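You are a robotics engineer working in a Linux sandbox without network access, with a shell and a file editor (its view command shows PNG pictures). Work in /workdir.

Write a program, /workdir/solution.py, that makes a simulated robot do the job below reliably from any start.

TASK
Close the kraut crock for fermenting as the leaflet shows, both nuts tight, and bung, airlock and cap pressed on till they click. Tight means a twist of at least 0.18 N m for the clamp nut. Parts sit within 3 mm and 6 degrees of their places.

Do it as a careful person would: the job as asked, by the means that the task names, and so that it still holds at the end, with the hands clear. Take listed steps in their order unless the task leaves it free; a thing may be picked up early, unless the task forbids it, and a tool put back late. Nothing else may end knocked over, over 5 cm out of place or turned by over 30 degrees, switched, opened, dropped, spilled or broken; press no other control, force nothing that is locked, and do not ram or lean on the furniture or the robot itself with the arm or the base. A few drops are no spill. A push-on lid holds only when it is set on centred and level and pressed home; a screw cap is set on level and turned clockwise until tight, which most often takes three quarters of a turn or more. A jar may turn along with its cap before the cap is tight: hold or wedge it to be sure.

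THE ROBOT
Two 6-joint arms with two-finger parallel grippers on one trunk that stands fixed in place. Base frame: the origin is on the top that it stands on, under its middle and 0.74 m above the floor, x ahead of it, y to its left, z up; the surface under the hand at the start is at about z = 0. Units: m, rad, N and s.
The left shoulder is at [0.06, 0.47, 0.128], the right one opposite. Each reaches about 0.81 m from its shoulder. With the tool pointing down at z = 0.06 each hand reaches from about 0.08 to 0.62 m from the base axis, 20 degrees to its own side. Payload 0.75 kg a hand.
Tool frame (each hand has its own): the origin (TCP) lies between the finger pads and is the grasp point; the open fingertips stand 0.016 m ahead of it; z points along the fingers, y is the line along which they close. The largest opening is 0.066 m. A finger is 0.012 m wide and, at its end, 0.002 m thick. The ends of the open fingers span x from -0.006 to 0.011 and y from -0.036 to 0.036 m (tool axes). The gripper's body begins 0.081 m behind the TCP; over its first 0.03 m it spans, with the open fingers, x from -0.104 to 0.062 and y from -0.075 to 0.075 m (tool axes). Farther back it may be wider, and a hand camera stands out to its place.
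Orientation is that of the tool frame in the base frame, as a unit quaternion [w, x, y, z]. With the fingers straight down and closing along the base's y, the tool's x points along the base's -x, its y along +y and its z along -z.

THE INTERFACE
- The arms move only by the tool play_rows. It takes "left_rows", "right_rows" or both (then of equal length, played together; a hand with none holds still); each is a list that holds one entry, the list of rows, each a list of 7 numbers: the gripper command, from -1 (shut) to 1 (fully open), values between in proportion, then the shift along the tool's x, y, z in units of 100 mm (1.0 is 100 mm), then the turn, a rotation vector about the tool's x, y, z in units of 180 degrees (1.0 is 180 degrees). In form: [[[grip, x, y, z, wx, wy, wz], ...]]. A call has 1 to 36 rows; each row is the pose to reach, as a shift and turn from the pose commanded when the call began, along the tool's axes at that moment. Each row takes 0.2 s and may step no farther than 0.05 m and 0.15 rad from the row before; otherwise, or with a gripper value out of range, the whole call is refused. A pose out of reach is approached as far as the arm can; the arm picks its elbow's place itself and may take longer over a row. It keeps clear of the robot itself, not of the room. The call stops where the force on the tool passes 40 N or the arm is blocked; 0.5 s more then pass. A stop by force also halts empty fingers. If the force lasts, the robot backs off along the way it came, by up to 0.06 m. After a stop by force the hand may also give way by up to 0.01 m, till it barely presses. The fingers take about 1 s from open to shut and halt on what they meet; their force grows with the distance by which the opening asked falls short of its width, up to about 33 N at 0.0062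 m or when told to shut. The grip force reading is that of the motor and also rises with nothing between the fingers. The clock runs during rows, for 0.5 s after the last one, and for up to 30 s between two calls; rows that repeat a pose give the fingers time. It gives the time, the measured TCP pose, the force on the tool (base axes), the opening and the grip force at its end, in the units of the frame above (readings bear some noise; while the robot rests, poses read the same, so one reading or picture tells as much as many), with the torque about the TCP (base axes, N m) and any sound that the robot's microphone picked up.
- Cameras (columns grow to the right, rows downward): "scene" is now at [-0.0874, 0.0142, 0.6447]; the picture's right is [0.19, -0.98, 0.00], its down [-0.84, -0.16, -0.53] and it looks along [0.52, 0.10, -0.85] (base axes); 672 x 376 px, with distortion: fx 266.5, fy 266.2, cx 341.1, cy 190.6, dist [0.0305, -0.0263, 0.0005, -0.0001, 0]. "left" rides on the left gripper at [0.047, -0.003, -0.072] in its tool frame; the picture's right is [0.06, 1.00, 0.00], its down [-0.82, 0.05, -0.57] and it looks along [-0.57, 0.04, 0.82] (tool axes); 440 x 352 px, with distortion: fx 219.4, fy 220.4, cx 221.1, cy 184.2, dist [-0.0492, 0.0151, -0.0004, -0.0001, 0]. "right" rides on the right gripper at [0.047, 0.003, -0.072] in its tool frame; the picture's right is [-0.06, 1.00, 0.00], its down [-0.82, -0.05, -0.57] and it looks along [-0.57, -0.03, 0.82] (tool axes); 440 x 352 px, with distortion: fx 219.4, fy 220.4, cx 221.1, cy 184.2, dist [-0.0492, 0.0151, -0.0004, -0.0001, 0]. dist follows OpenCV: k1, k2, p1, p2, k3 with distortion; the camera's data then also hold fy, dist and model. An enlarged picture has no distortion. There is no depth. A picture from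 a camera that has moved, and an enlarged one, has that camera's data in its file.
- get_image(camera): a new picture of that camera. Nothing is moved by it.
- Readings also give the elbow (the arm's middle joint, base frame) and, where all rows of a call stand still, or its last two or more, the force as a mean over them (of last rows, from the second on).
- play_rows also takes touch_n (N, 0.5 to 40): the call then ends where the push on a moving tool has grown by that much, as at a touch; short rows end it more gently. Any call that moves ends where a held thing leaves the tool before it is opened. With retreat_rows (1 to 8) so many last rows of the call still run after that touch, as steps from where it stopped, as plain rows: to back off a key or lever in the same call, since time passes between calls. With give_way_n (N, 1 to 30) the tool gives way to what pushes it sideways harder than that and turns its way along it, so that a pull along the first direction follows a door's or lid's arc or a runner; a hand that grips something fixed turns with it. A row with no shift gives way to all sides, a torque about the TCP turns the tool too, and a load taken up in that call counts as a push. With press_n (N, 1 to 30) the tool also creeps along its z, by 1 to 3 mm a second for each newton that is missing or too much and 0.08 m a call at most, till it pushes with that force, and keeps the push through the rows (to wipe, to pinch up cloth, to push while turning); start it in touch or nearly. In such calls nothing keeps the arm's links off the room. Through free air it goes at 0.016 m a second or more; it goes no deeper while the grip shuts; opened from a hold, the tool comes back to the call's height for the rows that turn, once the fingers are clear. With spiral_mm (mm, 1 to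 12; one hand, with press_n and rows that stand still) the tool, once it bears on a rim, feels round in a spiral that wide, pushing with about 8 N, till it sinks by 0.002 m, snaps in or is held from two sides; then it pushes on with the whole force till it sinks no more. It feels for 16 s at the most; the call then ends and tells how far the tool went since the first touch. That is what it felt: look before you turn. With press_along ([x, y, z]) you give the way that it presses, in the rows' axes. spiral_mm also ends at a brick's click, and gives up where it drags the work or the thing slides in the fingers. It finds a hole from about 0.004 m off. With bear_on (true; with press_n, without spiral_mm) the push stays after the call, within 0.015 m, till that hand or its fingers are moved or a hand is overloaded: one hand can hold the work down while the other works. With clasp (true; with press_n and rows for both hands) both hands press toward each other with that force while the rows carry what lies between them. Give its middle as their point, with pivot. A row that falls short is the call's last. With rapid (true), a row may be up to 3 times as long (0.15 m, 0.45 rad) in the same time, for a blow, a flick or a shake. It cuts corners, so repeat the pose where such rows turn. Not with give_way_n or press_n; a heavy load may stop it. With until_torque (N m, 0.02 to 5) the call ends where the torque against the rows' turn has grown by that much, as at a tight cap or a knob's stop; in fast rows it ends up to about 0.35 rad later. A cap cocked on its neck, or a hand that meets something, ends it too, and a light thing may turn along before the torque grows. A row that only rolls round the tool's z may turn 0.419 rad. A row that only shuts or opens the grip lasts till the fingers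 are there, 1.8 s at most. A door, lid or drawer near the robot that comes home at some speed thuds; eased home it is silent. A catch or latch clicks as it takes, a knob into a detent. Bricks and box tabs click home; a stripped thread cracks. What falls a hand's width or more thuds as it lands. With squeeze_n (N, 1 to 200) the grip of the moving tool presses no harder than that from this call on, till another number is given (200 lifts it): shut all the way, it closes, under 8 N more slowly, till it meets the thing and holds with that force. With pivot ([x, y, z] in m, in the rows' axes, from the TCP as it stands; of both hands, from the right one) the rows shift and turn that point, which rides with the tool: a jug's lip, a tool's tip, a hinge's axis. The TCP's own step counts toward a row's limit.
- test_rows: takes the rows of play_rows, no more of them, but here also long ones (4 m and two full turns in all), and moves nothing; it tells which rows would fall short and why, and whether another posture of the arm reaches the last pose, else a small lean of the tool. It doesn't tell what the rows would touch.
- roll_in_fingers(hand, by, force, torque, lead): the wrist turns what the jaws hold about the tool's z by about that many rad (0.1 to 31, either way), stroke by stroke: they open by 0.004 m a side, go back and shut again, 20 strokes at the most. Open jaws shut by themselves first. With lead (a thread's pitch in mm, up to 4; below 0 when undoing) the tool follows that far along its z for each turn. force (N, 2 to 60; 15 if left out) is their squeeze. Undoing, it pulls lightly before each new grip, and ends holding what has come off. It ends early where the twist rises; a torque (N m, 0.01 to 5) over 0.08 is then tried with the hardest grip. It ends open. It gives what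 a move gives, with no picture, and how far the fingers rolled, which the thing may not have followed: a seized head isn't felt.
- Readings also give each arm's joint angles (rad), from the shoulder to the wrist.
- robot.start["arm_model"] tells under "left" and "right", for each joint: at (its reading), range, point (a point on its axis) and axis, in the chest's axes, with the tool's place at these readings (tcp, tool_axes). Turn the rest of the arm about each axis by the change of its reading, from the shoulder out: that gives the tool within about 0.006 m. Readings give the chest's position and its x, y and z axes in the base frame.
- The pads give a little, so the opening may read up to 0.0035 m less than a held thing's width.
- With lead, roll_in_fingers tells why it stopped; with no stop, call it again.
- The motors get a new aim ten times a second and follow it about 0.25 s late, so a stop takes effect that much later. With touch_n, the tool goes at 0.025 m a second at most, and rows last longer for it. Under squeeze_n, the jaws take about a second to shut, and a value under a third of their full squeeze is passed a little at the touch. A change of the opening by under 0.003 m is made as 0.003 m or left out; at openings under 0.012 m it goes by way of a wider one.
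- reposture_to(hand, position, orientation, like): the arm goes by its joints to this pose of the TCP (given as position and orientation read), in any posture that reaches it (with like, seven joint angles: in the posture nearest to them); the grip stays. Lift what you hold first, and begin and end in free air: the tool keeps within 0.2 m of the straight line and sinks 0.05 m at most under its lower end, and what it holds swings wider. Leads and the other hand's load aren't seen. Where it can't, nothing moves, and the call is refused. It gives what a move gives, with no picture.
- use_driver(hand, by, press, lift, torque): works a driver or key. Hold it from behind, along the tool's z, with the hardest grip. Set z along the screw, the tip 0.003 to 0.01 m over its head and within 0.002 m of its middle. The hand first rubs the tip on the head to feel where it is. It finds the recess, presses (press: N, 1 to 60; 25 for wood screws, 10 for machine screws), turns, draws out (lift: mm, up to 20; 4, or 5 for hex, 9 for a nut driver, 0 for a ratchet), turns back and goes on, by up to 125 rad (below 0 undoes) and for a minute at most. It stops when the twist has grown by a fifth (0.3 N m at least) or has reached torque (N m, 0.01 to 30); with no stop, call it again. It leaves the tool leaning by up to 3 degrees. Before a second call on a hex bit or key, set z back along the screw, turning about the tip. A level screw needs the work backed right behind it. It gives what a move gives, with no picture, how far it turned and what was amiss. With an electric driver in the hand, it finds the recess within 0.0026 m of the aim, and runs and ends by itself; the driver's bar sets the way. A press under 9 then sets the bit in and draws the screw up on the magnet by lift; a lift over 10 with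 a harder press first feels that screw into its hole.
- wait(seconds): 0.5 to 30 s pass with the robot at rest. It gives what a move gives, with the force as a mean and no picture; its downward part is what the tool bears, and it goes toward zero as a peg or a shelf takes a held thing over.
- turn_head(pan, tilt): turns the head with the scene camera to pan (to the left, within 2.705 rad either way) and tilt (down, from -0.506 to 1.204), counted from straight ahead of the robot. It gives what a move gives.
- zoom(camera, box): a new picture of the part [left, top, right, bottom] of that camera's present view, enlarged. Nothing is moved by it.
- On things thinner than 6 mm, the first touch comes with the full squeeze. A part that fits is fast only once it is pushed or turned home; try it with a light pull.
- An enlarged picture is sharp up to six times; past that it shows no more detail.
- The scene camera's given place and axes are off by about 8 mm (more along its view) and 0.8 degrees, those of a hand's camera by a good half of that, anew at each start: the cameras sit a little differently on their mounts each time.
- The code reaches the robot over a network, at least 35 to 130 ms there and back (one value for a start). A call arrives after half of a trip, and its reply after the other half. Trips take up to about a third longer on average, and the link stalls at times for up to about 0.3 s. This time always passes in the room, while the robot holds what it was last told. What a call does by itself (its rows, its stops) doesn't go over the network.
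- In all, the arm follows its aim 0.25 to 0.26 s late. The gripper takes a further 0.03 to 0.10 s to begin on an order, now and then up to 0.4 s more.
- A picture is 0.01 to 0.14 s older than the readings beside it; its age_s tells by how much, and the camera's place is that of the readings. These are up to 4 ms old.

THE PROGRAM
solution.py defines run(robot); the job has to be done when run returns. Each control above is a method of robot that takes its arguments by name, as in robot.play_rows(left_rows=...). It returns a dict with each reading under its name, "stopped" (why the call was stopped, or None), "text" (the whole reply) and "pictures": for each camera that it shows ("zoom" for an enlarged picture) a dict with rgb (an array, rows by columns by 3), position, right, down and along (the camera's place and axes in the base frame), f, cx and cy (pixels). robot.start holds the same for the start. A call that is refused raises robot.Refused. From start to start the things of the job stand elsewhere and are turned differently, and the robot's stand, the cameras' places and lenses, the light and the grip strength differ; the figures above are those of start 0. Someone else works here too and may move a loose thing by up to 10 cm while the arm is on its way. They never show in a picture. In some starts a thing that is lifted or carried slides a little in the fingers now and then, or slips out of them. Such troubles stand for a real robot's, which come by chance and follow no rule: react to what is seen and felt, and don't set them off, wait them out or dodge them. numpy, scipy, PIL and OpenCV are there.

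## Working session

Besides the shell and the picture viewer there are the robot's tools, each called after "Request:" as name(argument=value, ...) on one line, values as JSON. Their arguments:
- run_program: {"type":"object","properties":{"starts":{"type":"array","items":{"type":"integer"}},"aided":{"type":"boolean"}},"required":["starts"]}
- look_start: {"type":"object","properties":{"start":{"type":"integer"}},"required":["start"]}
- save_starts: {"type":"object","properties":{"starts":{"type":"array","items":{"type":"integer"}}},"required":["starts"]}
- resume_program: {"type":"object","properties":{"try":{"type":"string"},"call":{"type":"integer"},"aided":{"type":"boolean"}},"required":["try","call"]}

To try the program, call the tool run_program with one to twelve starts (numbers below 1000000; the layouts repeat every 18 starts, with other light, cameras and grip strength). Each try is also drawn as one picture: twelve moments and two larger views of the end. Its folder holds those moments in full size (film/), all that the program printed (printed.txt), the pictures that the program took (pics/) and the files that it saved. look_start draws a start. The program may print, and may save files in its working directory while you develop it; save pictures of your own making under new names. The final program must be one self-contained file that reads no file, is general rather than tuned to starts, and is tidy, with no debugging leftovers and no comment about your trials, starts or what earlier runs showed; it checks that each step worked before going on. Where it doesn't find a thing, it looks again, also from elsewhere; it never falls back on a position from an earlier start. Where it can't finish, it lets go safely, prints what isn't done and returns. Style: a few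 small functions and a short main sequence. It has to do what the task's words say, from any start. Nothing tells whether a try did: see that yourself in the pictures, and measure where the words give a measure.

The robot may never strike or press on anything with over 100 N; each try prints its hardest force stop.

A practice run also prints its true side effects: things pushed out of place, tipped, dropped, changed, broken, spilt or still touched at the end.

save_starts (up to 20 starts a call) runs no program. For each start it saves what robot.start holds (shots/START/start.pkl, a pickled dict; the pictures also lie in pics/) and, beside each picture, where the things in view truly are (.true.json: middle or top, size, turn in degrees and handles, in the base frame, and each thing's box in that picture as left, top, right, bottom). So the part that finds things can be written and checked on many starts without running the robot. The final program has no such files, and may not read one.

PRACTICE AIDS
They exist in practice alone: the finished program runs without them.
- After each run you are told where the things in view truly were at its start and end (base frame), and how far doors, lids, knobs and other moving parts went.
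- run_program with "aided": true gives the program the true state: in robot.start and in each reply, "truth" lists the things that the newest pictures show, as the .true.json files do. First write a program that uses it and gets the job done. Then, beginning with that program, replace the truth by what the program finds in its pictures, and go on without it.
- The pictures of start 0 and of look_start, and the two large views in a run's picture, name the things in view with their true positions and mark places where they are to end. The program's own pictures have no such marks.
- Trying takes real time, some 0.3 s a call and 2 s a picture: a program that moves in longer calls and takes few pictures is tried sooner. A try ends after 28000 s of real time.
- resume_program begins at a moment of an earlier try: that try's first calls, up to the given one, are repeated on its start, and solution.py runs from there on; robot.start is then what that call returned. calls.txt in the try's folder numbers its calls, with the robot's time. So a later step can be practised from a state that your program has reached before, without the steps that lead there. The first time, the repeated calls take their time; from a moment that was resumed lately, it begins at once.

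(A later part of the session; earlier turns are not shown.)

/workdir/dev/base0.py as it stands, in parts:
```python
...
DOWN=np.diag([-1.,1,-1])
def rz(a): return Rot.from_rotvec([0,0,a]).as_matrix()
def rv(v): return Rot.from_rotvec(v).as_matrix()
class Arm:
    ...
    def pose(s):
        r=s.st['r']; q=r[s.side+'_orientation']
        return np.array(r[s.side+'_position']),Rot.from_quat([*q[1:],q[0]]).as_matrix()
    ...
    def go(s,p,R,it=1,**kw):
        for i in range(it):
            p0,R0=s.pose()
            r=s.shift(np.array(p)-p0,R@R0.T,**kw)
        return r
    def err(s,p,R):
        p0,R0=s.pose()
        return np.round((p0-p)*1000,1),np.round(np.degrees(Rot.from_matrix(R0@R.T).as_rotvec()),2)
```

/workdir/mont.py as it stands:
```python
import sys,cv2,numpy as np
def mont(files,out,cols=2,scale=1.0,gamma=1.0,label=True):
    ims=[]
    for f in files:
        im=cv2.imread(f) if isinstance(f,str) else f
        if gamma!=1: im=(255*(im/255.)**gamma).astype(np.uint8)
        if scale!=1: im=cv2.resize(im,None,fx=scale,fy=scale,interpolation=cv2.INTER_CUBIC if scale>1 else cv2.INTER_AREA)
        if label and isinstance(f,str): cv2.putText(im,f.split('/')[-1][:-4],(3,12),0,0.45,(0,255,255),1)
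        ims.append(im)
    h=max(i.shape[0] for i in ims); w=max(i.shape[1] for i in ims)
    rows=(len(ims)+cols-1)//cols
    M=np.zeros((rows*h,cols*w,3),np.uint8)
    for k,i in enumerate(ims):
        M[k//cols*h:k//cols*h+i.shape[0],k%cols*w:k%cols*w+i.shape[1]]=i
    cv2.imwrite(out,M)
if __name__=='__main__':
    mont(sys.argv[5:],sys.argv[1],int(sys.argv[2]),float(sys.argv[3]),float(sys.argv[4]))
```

```bash
cd /workdir; d=$(ls -d runs/*|tail -1); ls $d/pics/*.png | wc -l; python3 mont.py tmp/a.png 6 0.7 0.8 $(ls $d/pics/*.png | tail -33); python3 - <<'E'
import pickle
L=pickle.load(open('runs/005_start0/log.pkl','rb'))
for l in L:
    c=[t for t in l['truth'] if 'crock' in t['name'].split()[-1]]
    print(l['tag'],[(t['yaw']) for t in c],end='; ')
E
```

```text
37
 [-105.0]; crock [-105.0]; crock [-105.0]; crock [-105.0]; grid [-105.0]; grid [-105.0]; grid [-105.0]; stone [-105.0]; stone [-105.0]; stone [-105.0]; seal [-105.0]; seal [-105.0]; seal [-105.0]; nut [-105.0]; nut [-105.0]; nut [-105.0]; lid [-105.0]; lid [-105.0]; lid [-105.0]; bung [-105.0]; bung [-105.0]; bung [-105.0]; cup [-105.0]; cup [-105.0]; cup [-105.0]; cap [-105.0]; cap [-105.0]; cap [-105.0]; holder [-105.0]; holder [-109.0]; holder [-109.0]; bell [-109.0]; bell [-109.0]; bell [-109.0]; 
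```

View /workdir/tmp/a.png

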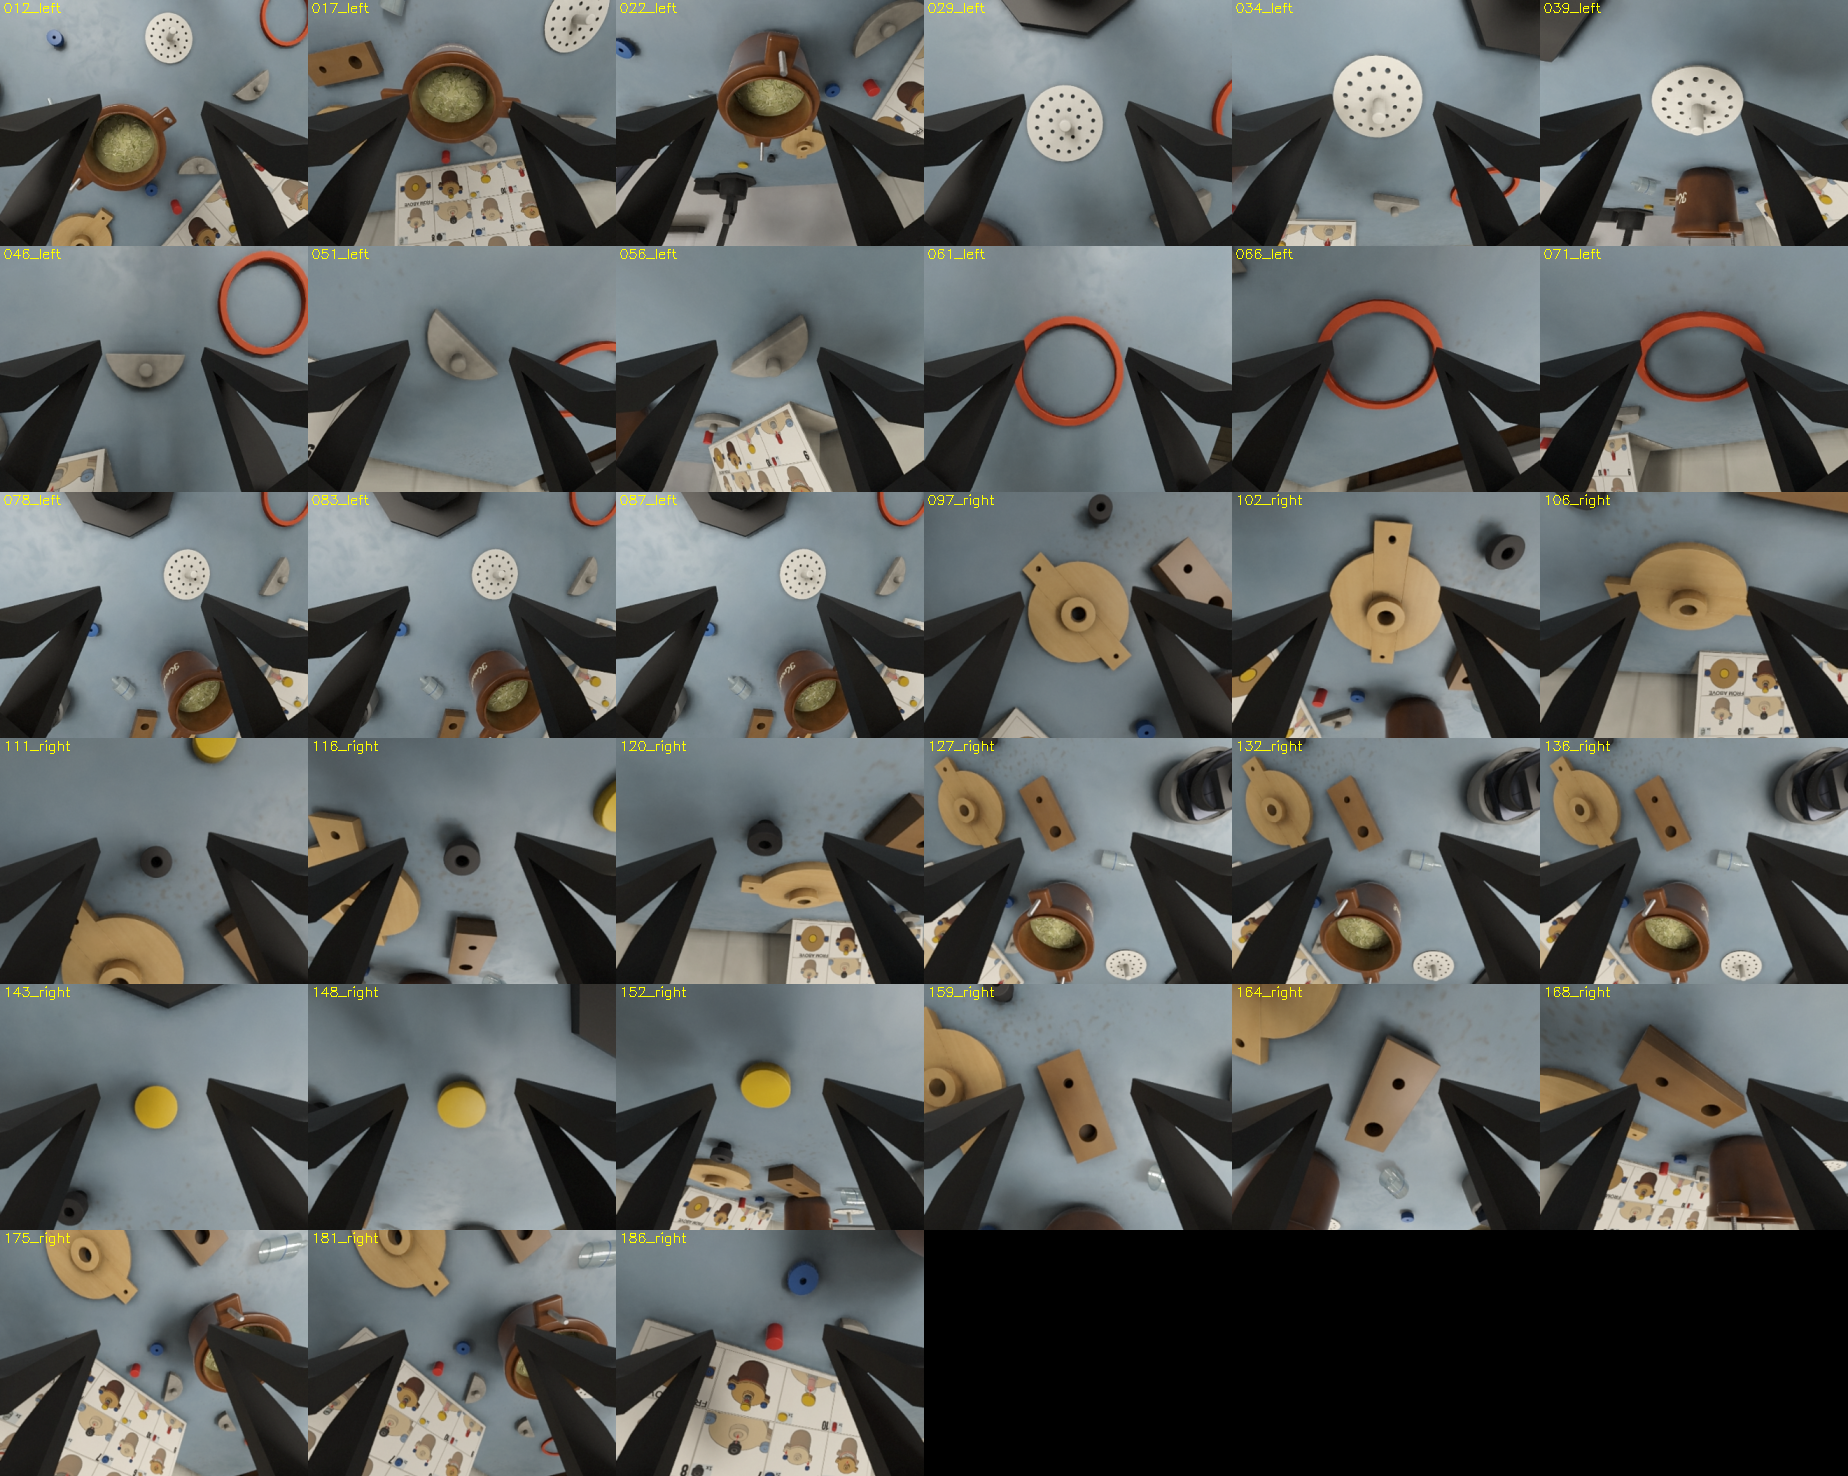

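```bash
cd /workdir; cat dev/base0.py > solution.py; cat >> solution.py <<'E'
def run(robot):
    st={'r':robot.start}; L=Arm(robot,'left',st); R=Arm(robot,'right',st)
    log=[]
    T={}
    for c in robot.start['truth']:
        n=c['name'].split()[-1]
        if n in T and T[n]['centre']!=c['centre']: n+='2'
        T[n]=c
    def pic(cam,box=None,tag=''):
        r=robot.get_image(camera=cam) if box is None else robot.zoom(camera=cam,box=[float(b) for b in box])
        p=list(r['pictures'].values())[0]
        log.append(dict(cam=cam,pic=p,tag=tag,read={k:v for k,v in st['r'].items() if k not in('pictures',)},truth=r.get('truth')))
        return p
    def zoomat(cam,p,c,size,tag):
        d=np.array(c)-p['position']; z=d@p['along']; u=p['cx']+p['f']*(d@p['right'])/z; v=p['cy']+p['f']*(d@p['down'])/z
        W,H=(672,376) if cam=='scene' else (440,352)
        h=max(size*p['f']/z,H/6); w=h*W/H
        w=min(w,W);h=min(h,H)
        x=np.clip(u-w/2,0,W-w);y=np.clip(v-h/2,0,H-h)
        pic(cam,[x,y,x+w,y+h],tag)
    R.go([0.35,-0.5,0.3],DOWN); L.go([0.25,0.65,0.3],DOWN)
    robot.turn_head(pan=0.1,tilt=1.0)
    p=pic('scene')
    for n in T: 
        if n!='leaflet': zoomat('scene',p,np.array(T[n]['centre'])+[0,0,0.03*(n=='crock')],T[n]['size'][0]*0.9+0.02,n)
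    def test(arm,p,Rr):
        p0,R0=arm.pose(); d=R0.T@(np.array(p)-p0); w=R0.T@Rot.from_matrix(Rr@R0.T).as_rotvec()
        r=robot.test_rows(**{arm.side+'_rows':[[[1,*map(float,d*10),*map(float,w/np.pi)]]]}); print(p,r['text'][:400])
    test(L,[0.069,0.177,0.02],rz(-1.57)@DOWN)
    test(L,[0.069,0.177,0.02],DOWN)
    test(R,[0.155,0.061,0.02],rz(1.4)@DOWN)
    test(R,[0.155,0.061,0.02],DOWN)
    test(R,[0.09,-0.08,0.02],DOWN)
    test(R,[0.09,-0.08,0.02],rz(1.57)@DOWN)
    # gripper seen from the scene camera
    for Rr,g in ((rv([0,-0.9,0])@rz(np.pi)@DOWN,1),(rv([0,-0.9,0])@rz(np.pi)@DOWN,-1),(rv([0,-0.9,0])@rz(np.pi/2)@DOWN,-1)):
        R.grip=g
        if g==1: R.go([0.3,-0.2,0.3],rz(1.5)@DOWN)
        R.go([0.33,-0.2,0.27],Rr,it=3,hold=3); st['r']=robot.wait(seconds=1); print(R.err(np.array([0.33,-0.2,0.27]),Rr))
        p0,R0=R.pose()
        zoomat('scene',p,p0-0.07*R0[:,2],0.26,'hand'); zoomat('scene',p,p0-0.02*R0[:,2],0.08,'hand')
    R.grip=1; R.go([0.3,-0.2,0.3],rz(1.5)@DOWN)
    for g in (1,0,-0.5,-1):
        R.grip=g; R.go([0.3,-0.2,0.3],rz(0.5)@DOWN,hold=6); print(st['r']['right_grip_width']); pic('right',[0,0,440,352],'fing');pic('right',[130,100,310,244],'fing')
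    R.grip=1
    for n,arm,az in (('bung',R,0.6),('cap',R,0.9),('lid',R,0.5),('cup',L,-1.2),('grid',L,-0.4),('stone',L,-0.4)):
        c=np.array(T[n]['centre'])
        if n=='cap': continue
        if n=='cup': R.go(R.pose()[0]+[0,0,0.2],R.pose()[1]); R.go([0.35,-0.5,0.3],DOWN)
        Rr=rz(az)@rv([0,-0.55,0])@DOWN
        p=c+(0.025+T[n]['size'][0]*0.4)*(Rr@np.array([0.57,0,-0.82])); p[2]=0.045
        up=arm.pose()[0].copy(); up[2]=0.24
        arm.go(up,arm.pose()[1]); arm.go([p[0],p[1],0.24],Rr); arm.go(p,Rr,it=2); st['r']=robot.wait(seconds=1); print(n,arm.err(p,Rr))
        pic(arm.side,[70,20,370,260],n)
        pic(arm.side,[140,80,300,208],n)
    pickle.dump(log,open('log.pkl','wb'))
E
```

```text
(no output)
```

Request:
run_program(starts=[0], aided=true)

```text
start 0: the program ran to its end; ended at 88 s after 92 calls; force stops 0; side effects: none; picture: runs/006_start0/film.png
truly, at the start (base frame, m): kraut crock middle [0.299, 0.114, 0.075], turned -105.0 degrees; pressing grid middle [0.235, 0.333, 0.019], turned 171.0 degrees; weight stone middle [0.457, 0.386, 0.016], turned -103.0 degrees; weight stone middle [0.472, 0.165, 0.016], turned 37.0 degrees; rubber seal middle [0.405, 0.564, 0.004], turned 166.0 degrees; crock lid middle [0.376, -0.151, 0.013], turned -91.0 degrees; airlock bell middle [0.497, 0.054, 0.015], turned -60.0 degrees; clamp nut middle [0.069, 0.177, 0.008], turned -13.0 degrees; clamp nut middle [0.422, 0.051, 0.008], turned 4.0 degrees; rubber bung middle [0.267, -0.229, 0.012], turned -174.0 degrees; airlock cup middle [0.155, 0.061, 0.017], turned -36.0 degrees; dust cap middle [0.149, -0.288, 0.006], turned -39.0 degrees; airlock holder middle [0.235, -0.07, 0.012], turned -90.0 degrees; kraut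 crock leaflet middle [0.644, 0.1, 0.133], turned -90.0 degrees
truly, at the end (base frame, m): kraut crock middle [0.299, 0.114, 0.075], turned -105.0 degrees; pressing grid middle [0.235, 0.333, 0.019], turned 171.0 degrees; weight stone middle [0.457, 0.386, 0.016], turned -103.0 degrees; weight stone middle [0.472, 0.165, 0.016], turned 37.0 degrees; rubber seal middle [0.405, 0.564, 0.004], turned 166.0 degrees; crock lid middle [0.376, -0.151, 0.013], turned -91.0 degrees; airlock bell middle [0.497, 0.054, 0.015], turned -60.0 degrees; clamp nut middle [0.069, 0.177, 0.008], turned -13.0 degrees; clamp nut middle [0.422, 0.051, 0.008], turned 4.0 degrees; rubber bung middle [0.267, -0.229, 0.012], turned -174.0 degrees; airlock cup middle [0.155, 0.061, 0.017], turned -36.0 degrees; dust cap middle [0.149, -0.288, 0.006], turned -39.0 degrees; kraut crock leaflet middle [0.644, 0.1, 0.133], turned -90.0 degrees
[0.069, 0.177, 0.02] left hand would fall short: row 1 (row 1: the arm would meet the robot's body; short by 0.11 m and 0.297 rad; no clear posture reaches the last pose from here; it does with the tool turned by [0.0, 0.524, 0.0] rad about the base axes)
[0.069, 0.177, 0.02] left hand would fall short: row 1 (row 1: the arm would meet the robot's body; short by 0.112 m and 0.0 rad; no clear posture reaches the last pose from here; it does with the tool turned by [-0.367, 0.367, 0.0] rad about the base axes)
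[0.155, 0.061, 0.02] right hand would fall short: row 1 (row 1: the arm would meet the robot's body; short by 0.063 m and 0.14 rad; no clear posture reaches the last pose from here; it does with the tool turned by [0.052, 0.262, 0.0] rad about the base axes)
[0.155, 0.061, 0.02] right hand would fall short: row 1 (row 1: the arm would meet the robot's body; short by 0.063 m and 0.0 rad; no clear posture reaches the last pose from here; it does with the tool turned by [0.0, 0.262, 0.0] rad about the base axes)
[0.09, -0.08, 0.02] right hand would fall short: row 1 (row 1: the arm would meet the robot's body; short by 0.1 m and 0.0 rad; no clear posture reaches the last pose from here; it does with the tool turned by [0.0, 0.524, 0.0] rad about the base axes)
[0.09, -0.08, 0.02] right hand would fall short: row 1 (row 1: the arm would meet the robot's body; short by 0.099 m and 0.279 rad; no clear posture reaches the last pose from here; it does with the tool turned by [0.0, 0.524, 0.0] rad about the base axes)
(array([-0.6, -0.2,  0.1]), array([-0.2 , -0.23,  0.41]))
(array([-0.4, -0.6,  1. ]), array([ 0.31, -0.03, -0.11]))
(array([-0.1,  0.4,  2.1]), array([0.44, 0.03, 0.03]))
0.0655
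0.0326
0.0166
0.0
bung (array([-1.1,  0.2, -1.9]), array([-0.23,  0.05,  0.64]))
lid (array([ 0. , -0.9, -3.1]), array([-0.18, -0.05,  0.18]))
cup (array([ 13.3,  75. , 182.2]), array([4.1, 2.7, 8.8]))
grid (array([ 2.1,  1.3, 18.8]), array([-0.98, -0.36,  0.62]))
stone (array([-0.7,  0. , -1.6]), array([-0.41, -0.13,  0.04]))
```

```bash
cd /workdir; d=$(ls -d runs/*|tail -1); head -c 1500 $d/printed.txt; python3 mont.py tmp/a.png 2 1 0.8 $(ls $d/pics/*zoom.png | sed -n 14,19p); python3 mont.py tmp/b.png 4 1 0.7 $(ls $d/pics/*zoom.png | tail -18)
```

```text
[0.069, 0.177, 0.02] left hand would fall short: row 1 (row 1: the arm would meet the robot's body; short by 0.11 m and 0.297 rad; no clear posture reaches the last pose from here; it does with the tool turned by [0.0, 0.524, 0.0] rad about the base axes)
[0.069, 0.177, 0.02] left hand would fall short: row 1 (row 1: the arm would meet the robot's body; short by 0.112 m and 0.0 rad; no clear posture reaches the last pose from here; it does with the tool turned by [-0.367, 0.367, 0.0] rad about the base axes)
[0.155, 0.061, 0.02] right hand would fall short: row 1 (row 1: the arm would meet the robot's body; short by 0.063 m and 0.14 rad; no clear posture reaches the last pose from here; it does with the tool turned by [0.052, 0.262, 0.0] rad about the base axes)
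[0.155, 0.061, 0.02] right hand would fall short: row 1 (row 1: the arm would meet the robot's body; short by 0.063 m and 0.0 rad; no clear posture reaches the last pose from here; it does with the tool turned by [0.0, 0.262, 0.0] rad about the base axes)
[0.09, -0.08, 0.02] right hand would fall short: row 1 (row 1: the arm would meet the robot's body; short by 0.1 m and 0.0 rad; no clear posture reaches the last pose from here; it does with the tool turned by [0.0, 0.524, 0.0] rad about the base axes)
[0.09, -0.08, 0.02] right hand would fall short: row 1 (row 1: the arm would meet the robot's body; short by 0.099 m and 0.279 rad; no clear posture reaches the last pose from here; it does with the tool turned by [0.0
```

View /workdir/tmp/a.png

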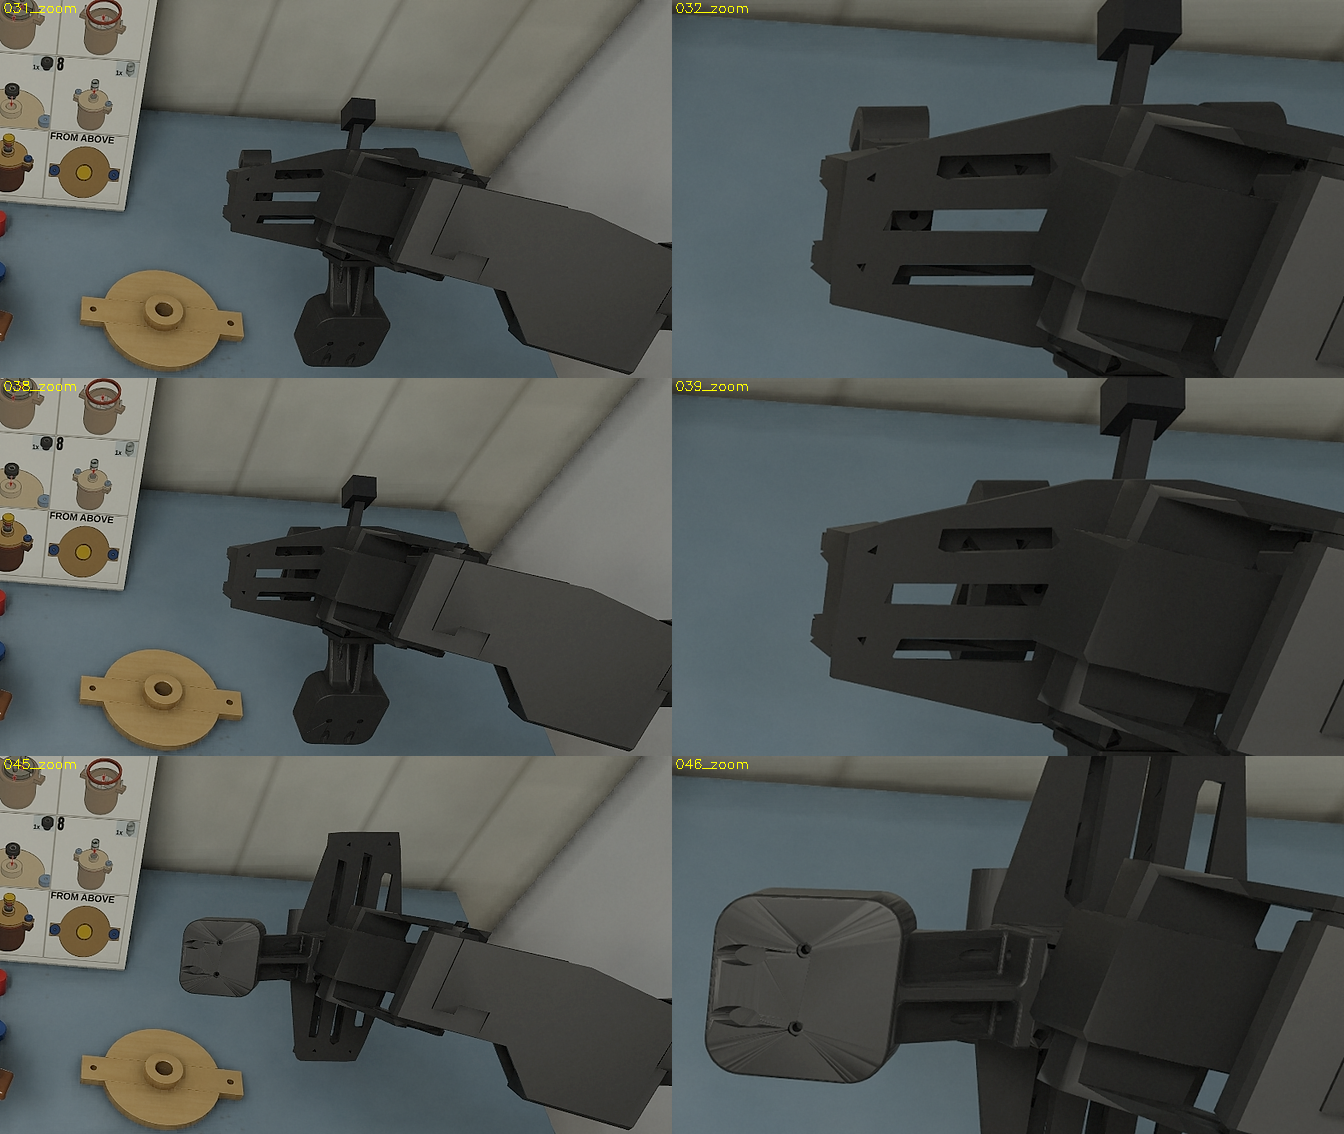

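View /workdir/tmp/b.png

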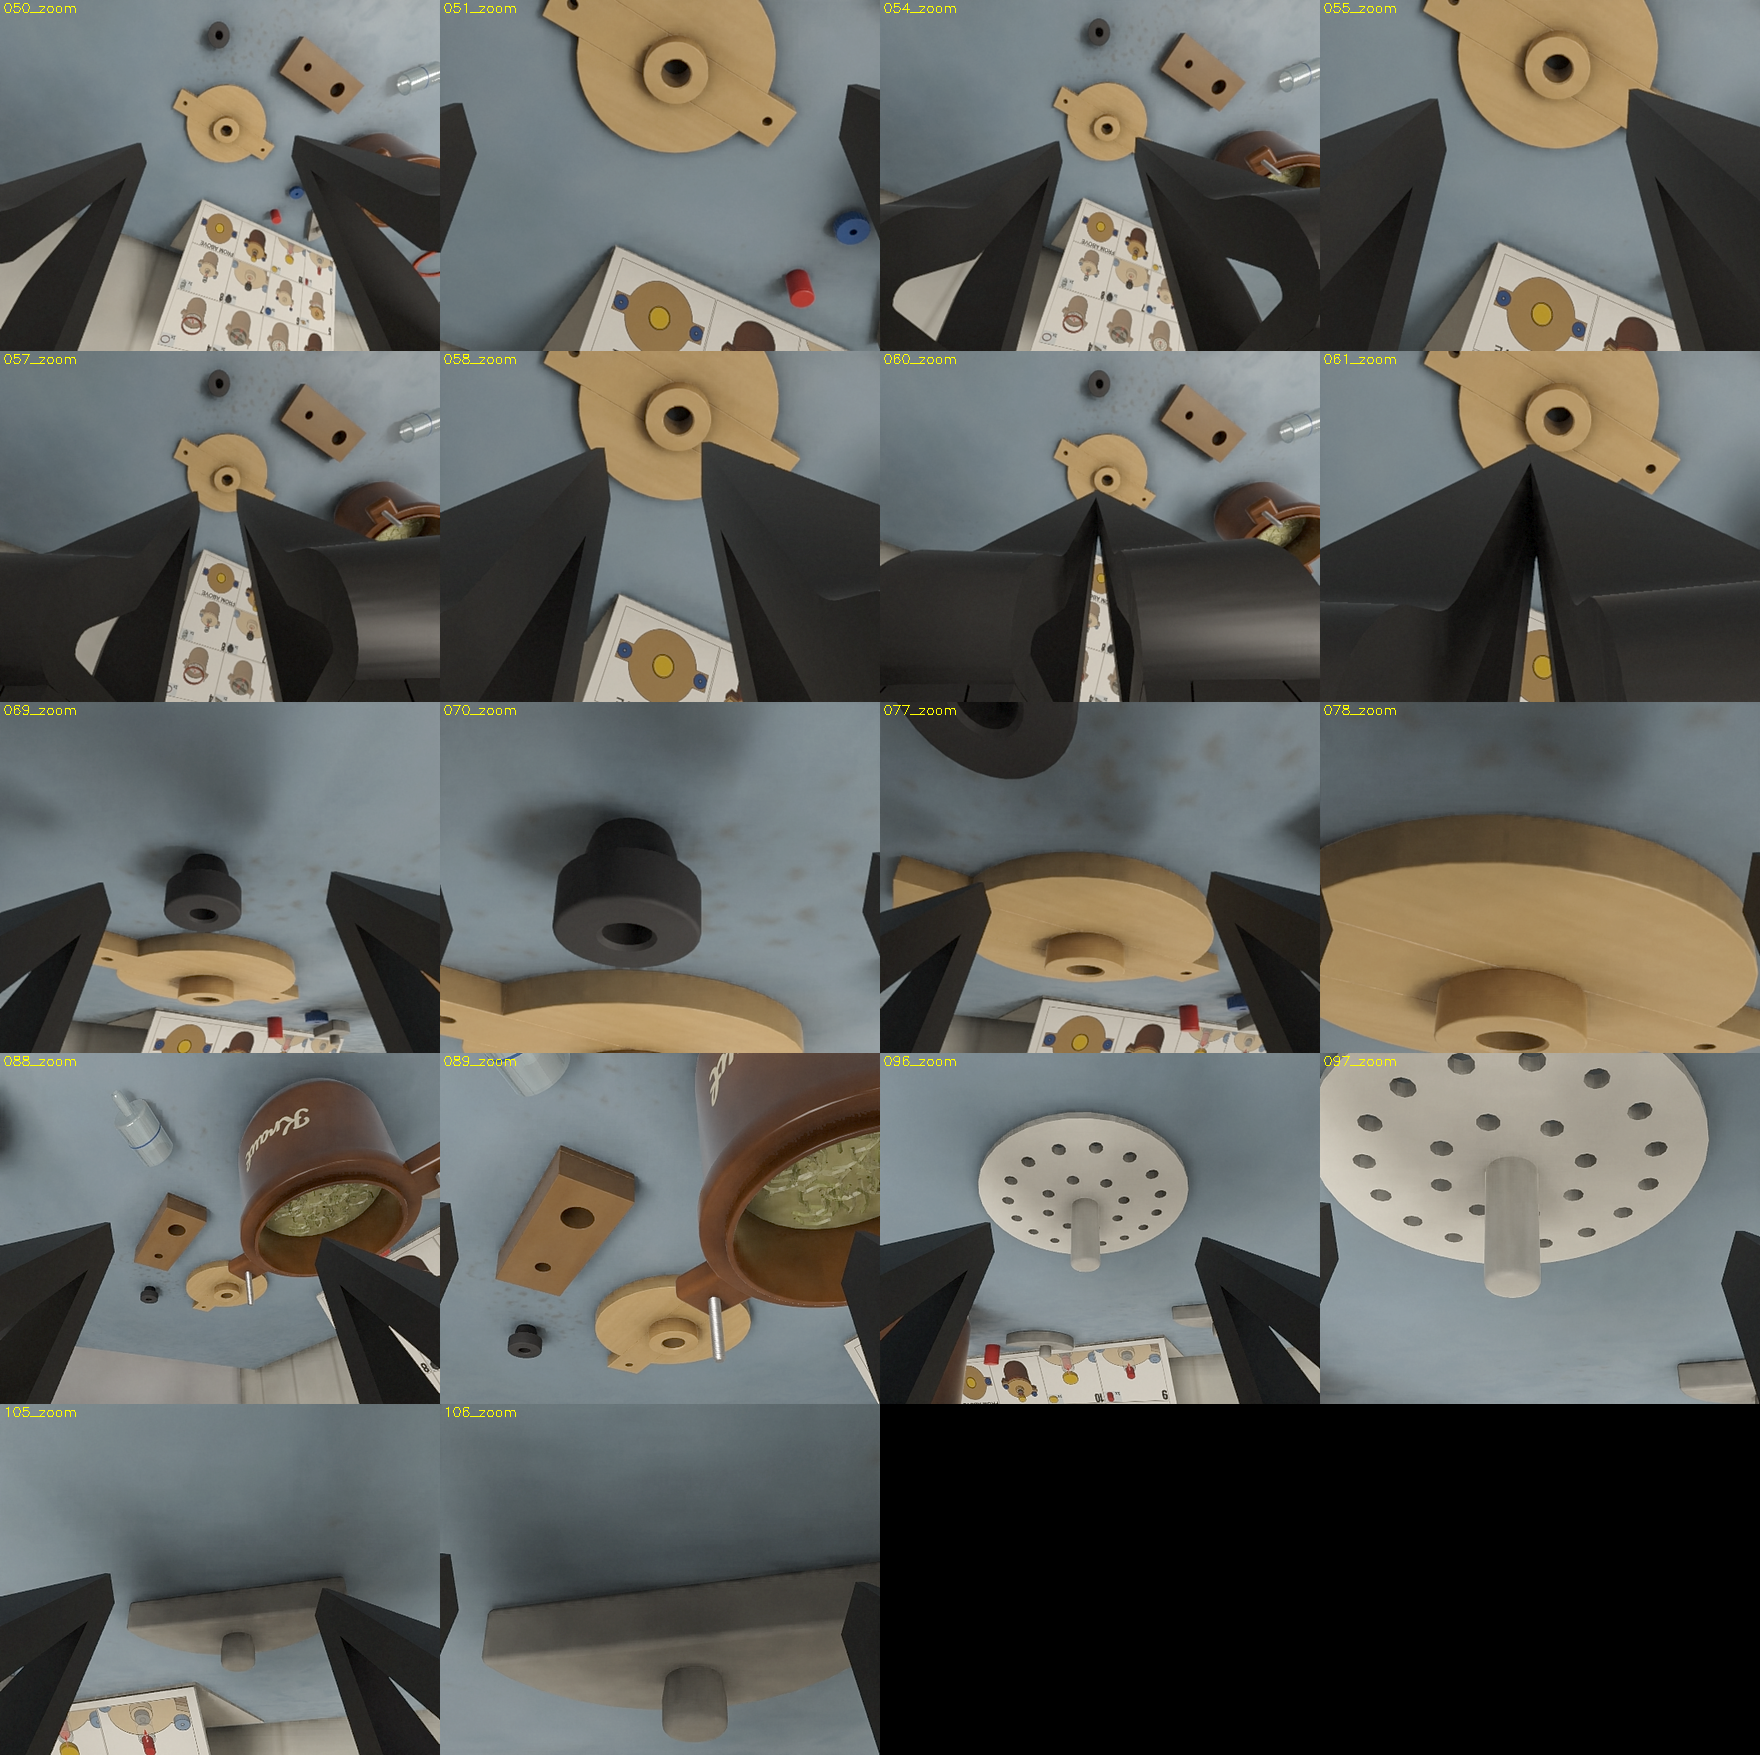

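```bash
cd /workdir
python3 - <<'E'
import pickle,numpy as np,cv2
from mont import mont
L=pickle.load(open('runs/006_start0/log.pkl','rb'))
for i,l in enumerate(L): print(i,l['tag'],l['pic']['f'],end='; ')
ims=[l['pic']['rgb'][...,::-1] for l in L if l['tag'] in('crock','cup','nut','bung') and l['cam']=='scene']
mont([np.ascontiguousarray(i[:,130:540]) for i in ims],'tmp/a.png',2,1.8,0.8)
E
```

```text
0  266.5; 1 crock 1328.2; 2 grid 1609.2; 3 stone 1606.8; 4 stone2 1603.1; 5 seal 1609.2; 6 lid 1539.0; 7 bell 1601.8; 8 nut 1608.4; 9 nut2 1601.8; 10 bung 1609.2; 11 cup 1601.8; 12 cap 1609.2; 13 holder 1603.1; 14 hand 663.4; 15 hand 1606.8; 16 hand 661.8; 17 hand 1609.2; 18 hand 660.7; 19 hand 1609.2; 20 fing 210.5; 21 fing 528.7; 22 fing 210.5; 23 fing 528.7; 24 fing 210.5; 25 fing 528.7; 26 fing 210.5; 27 fing 528.7; 28 bung 310.5; 29 bung 593.8; 30 lid 310.5; 31 lid 593.8; 32 cup 310.5; 33 cup 593.8; 34 grid 310.5; 35 grid 593.8; 36 stone 310.5; 37 stone 593.8; 
```

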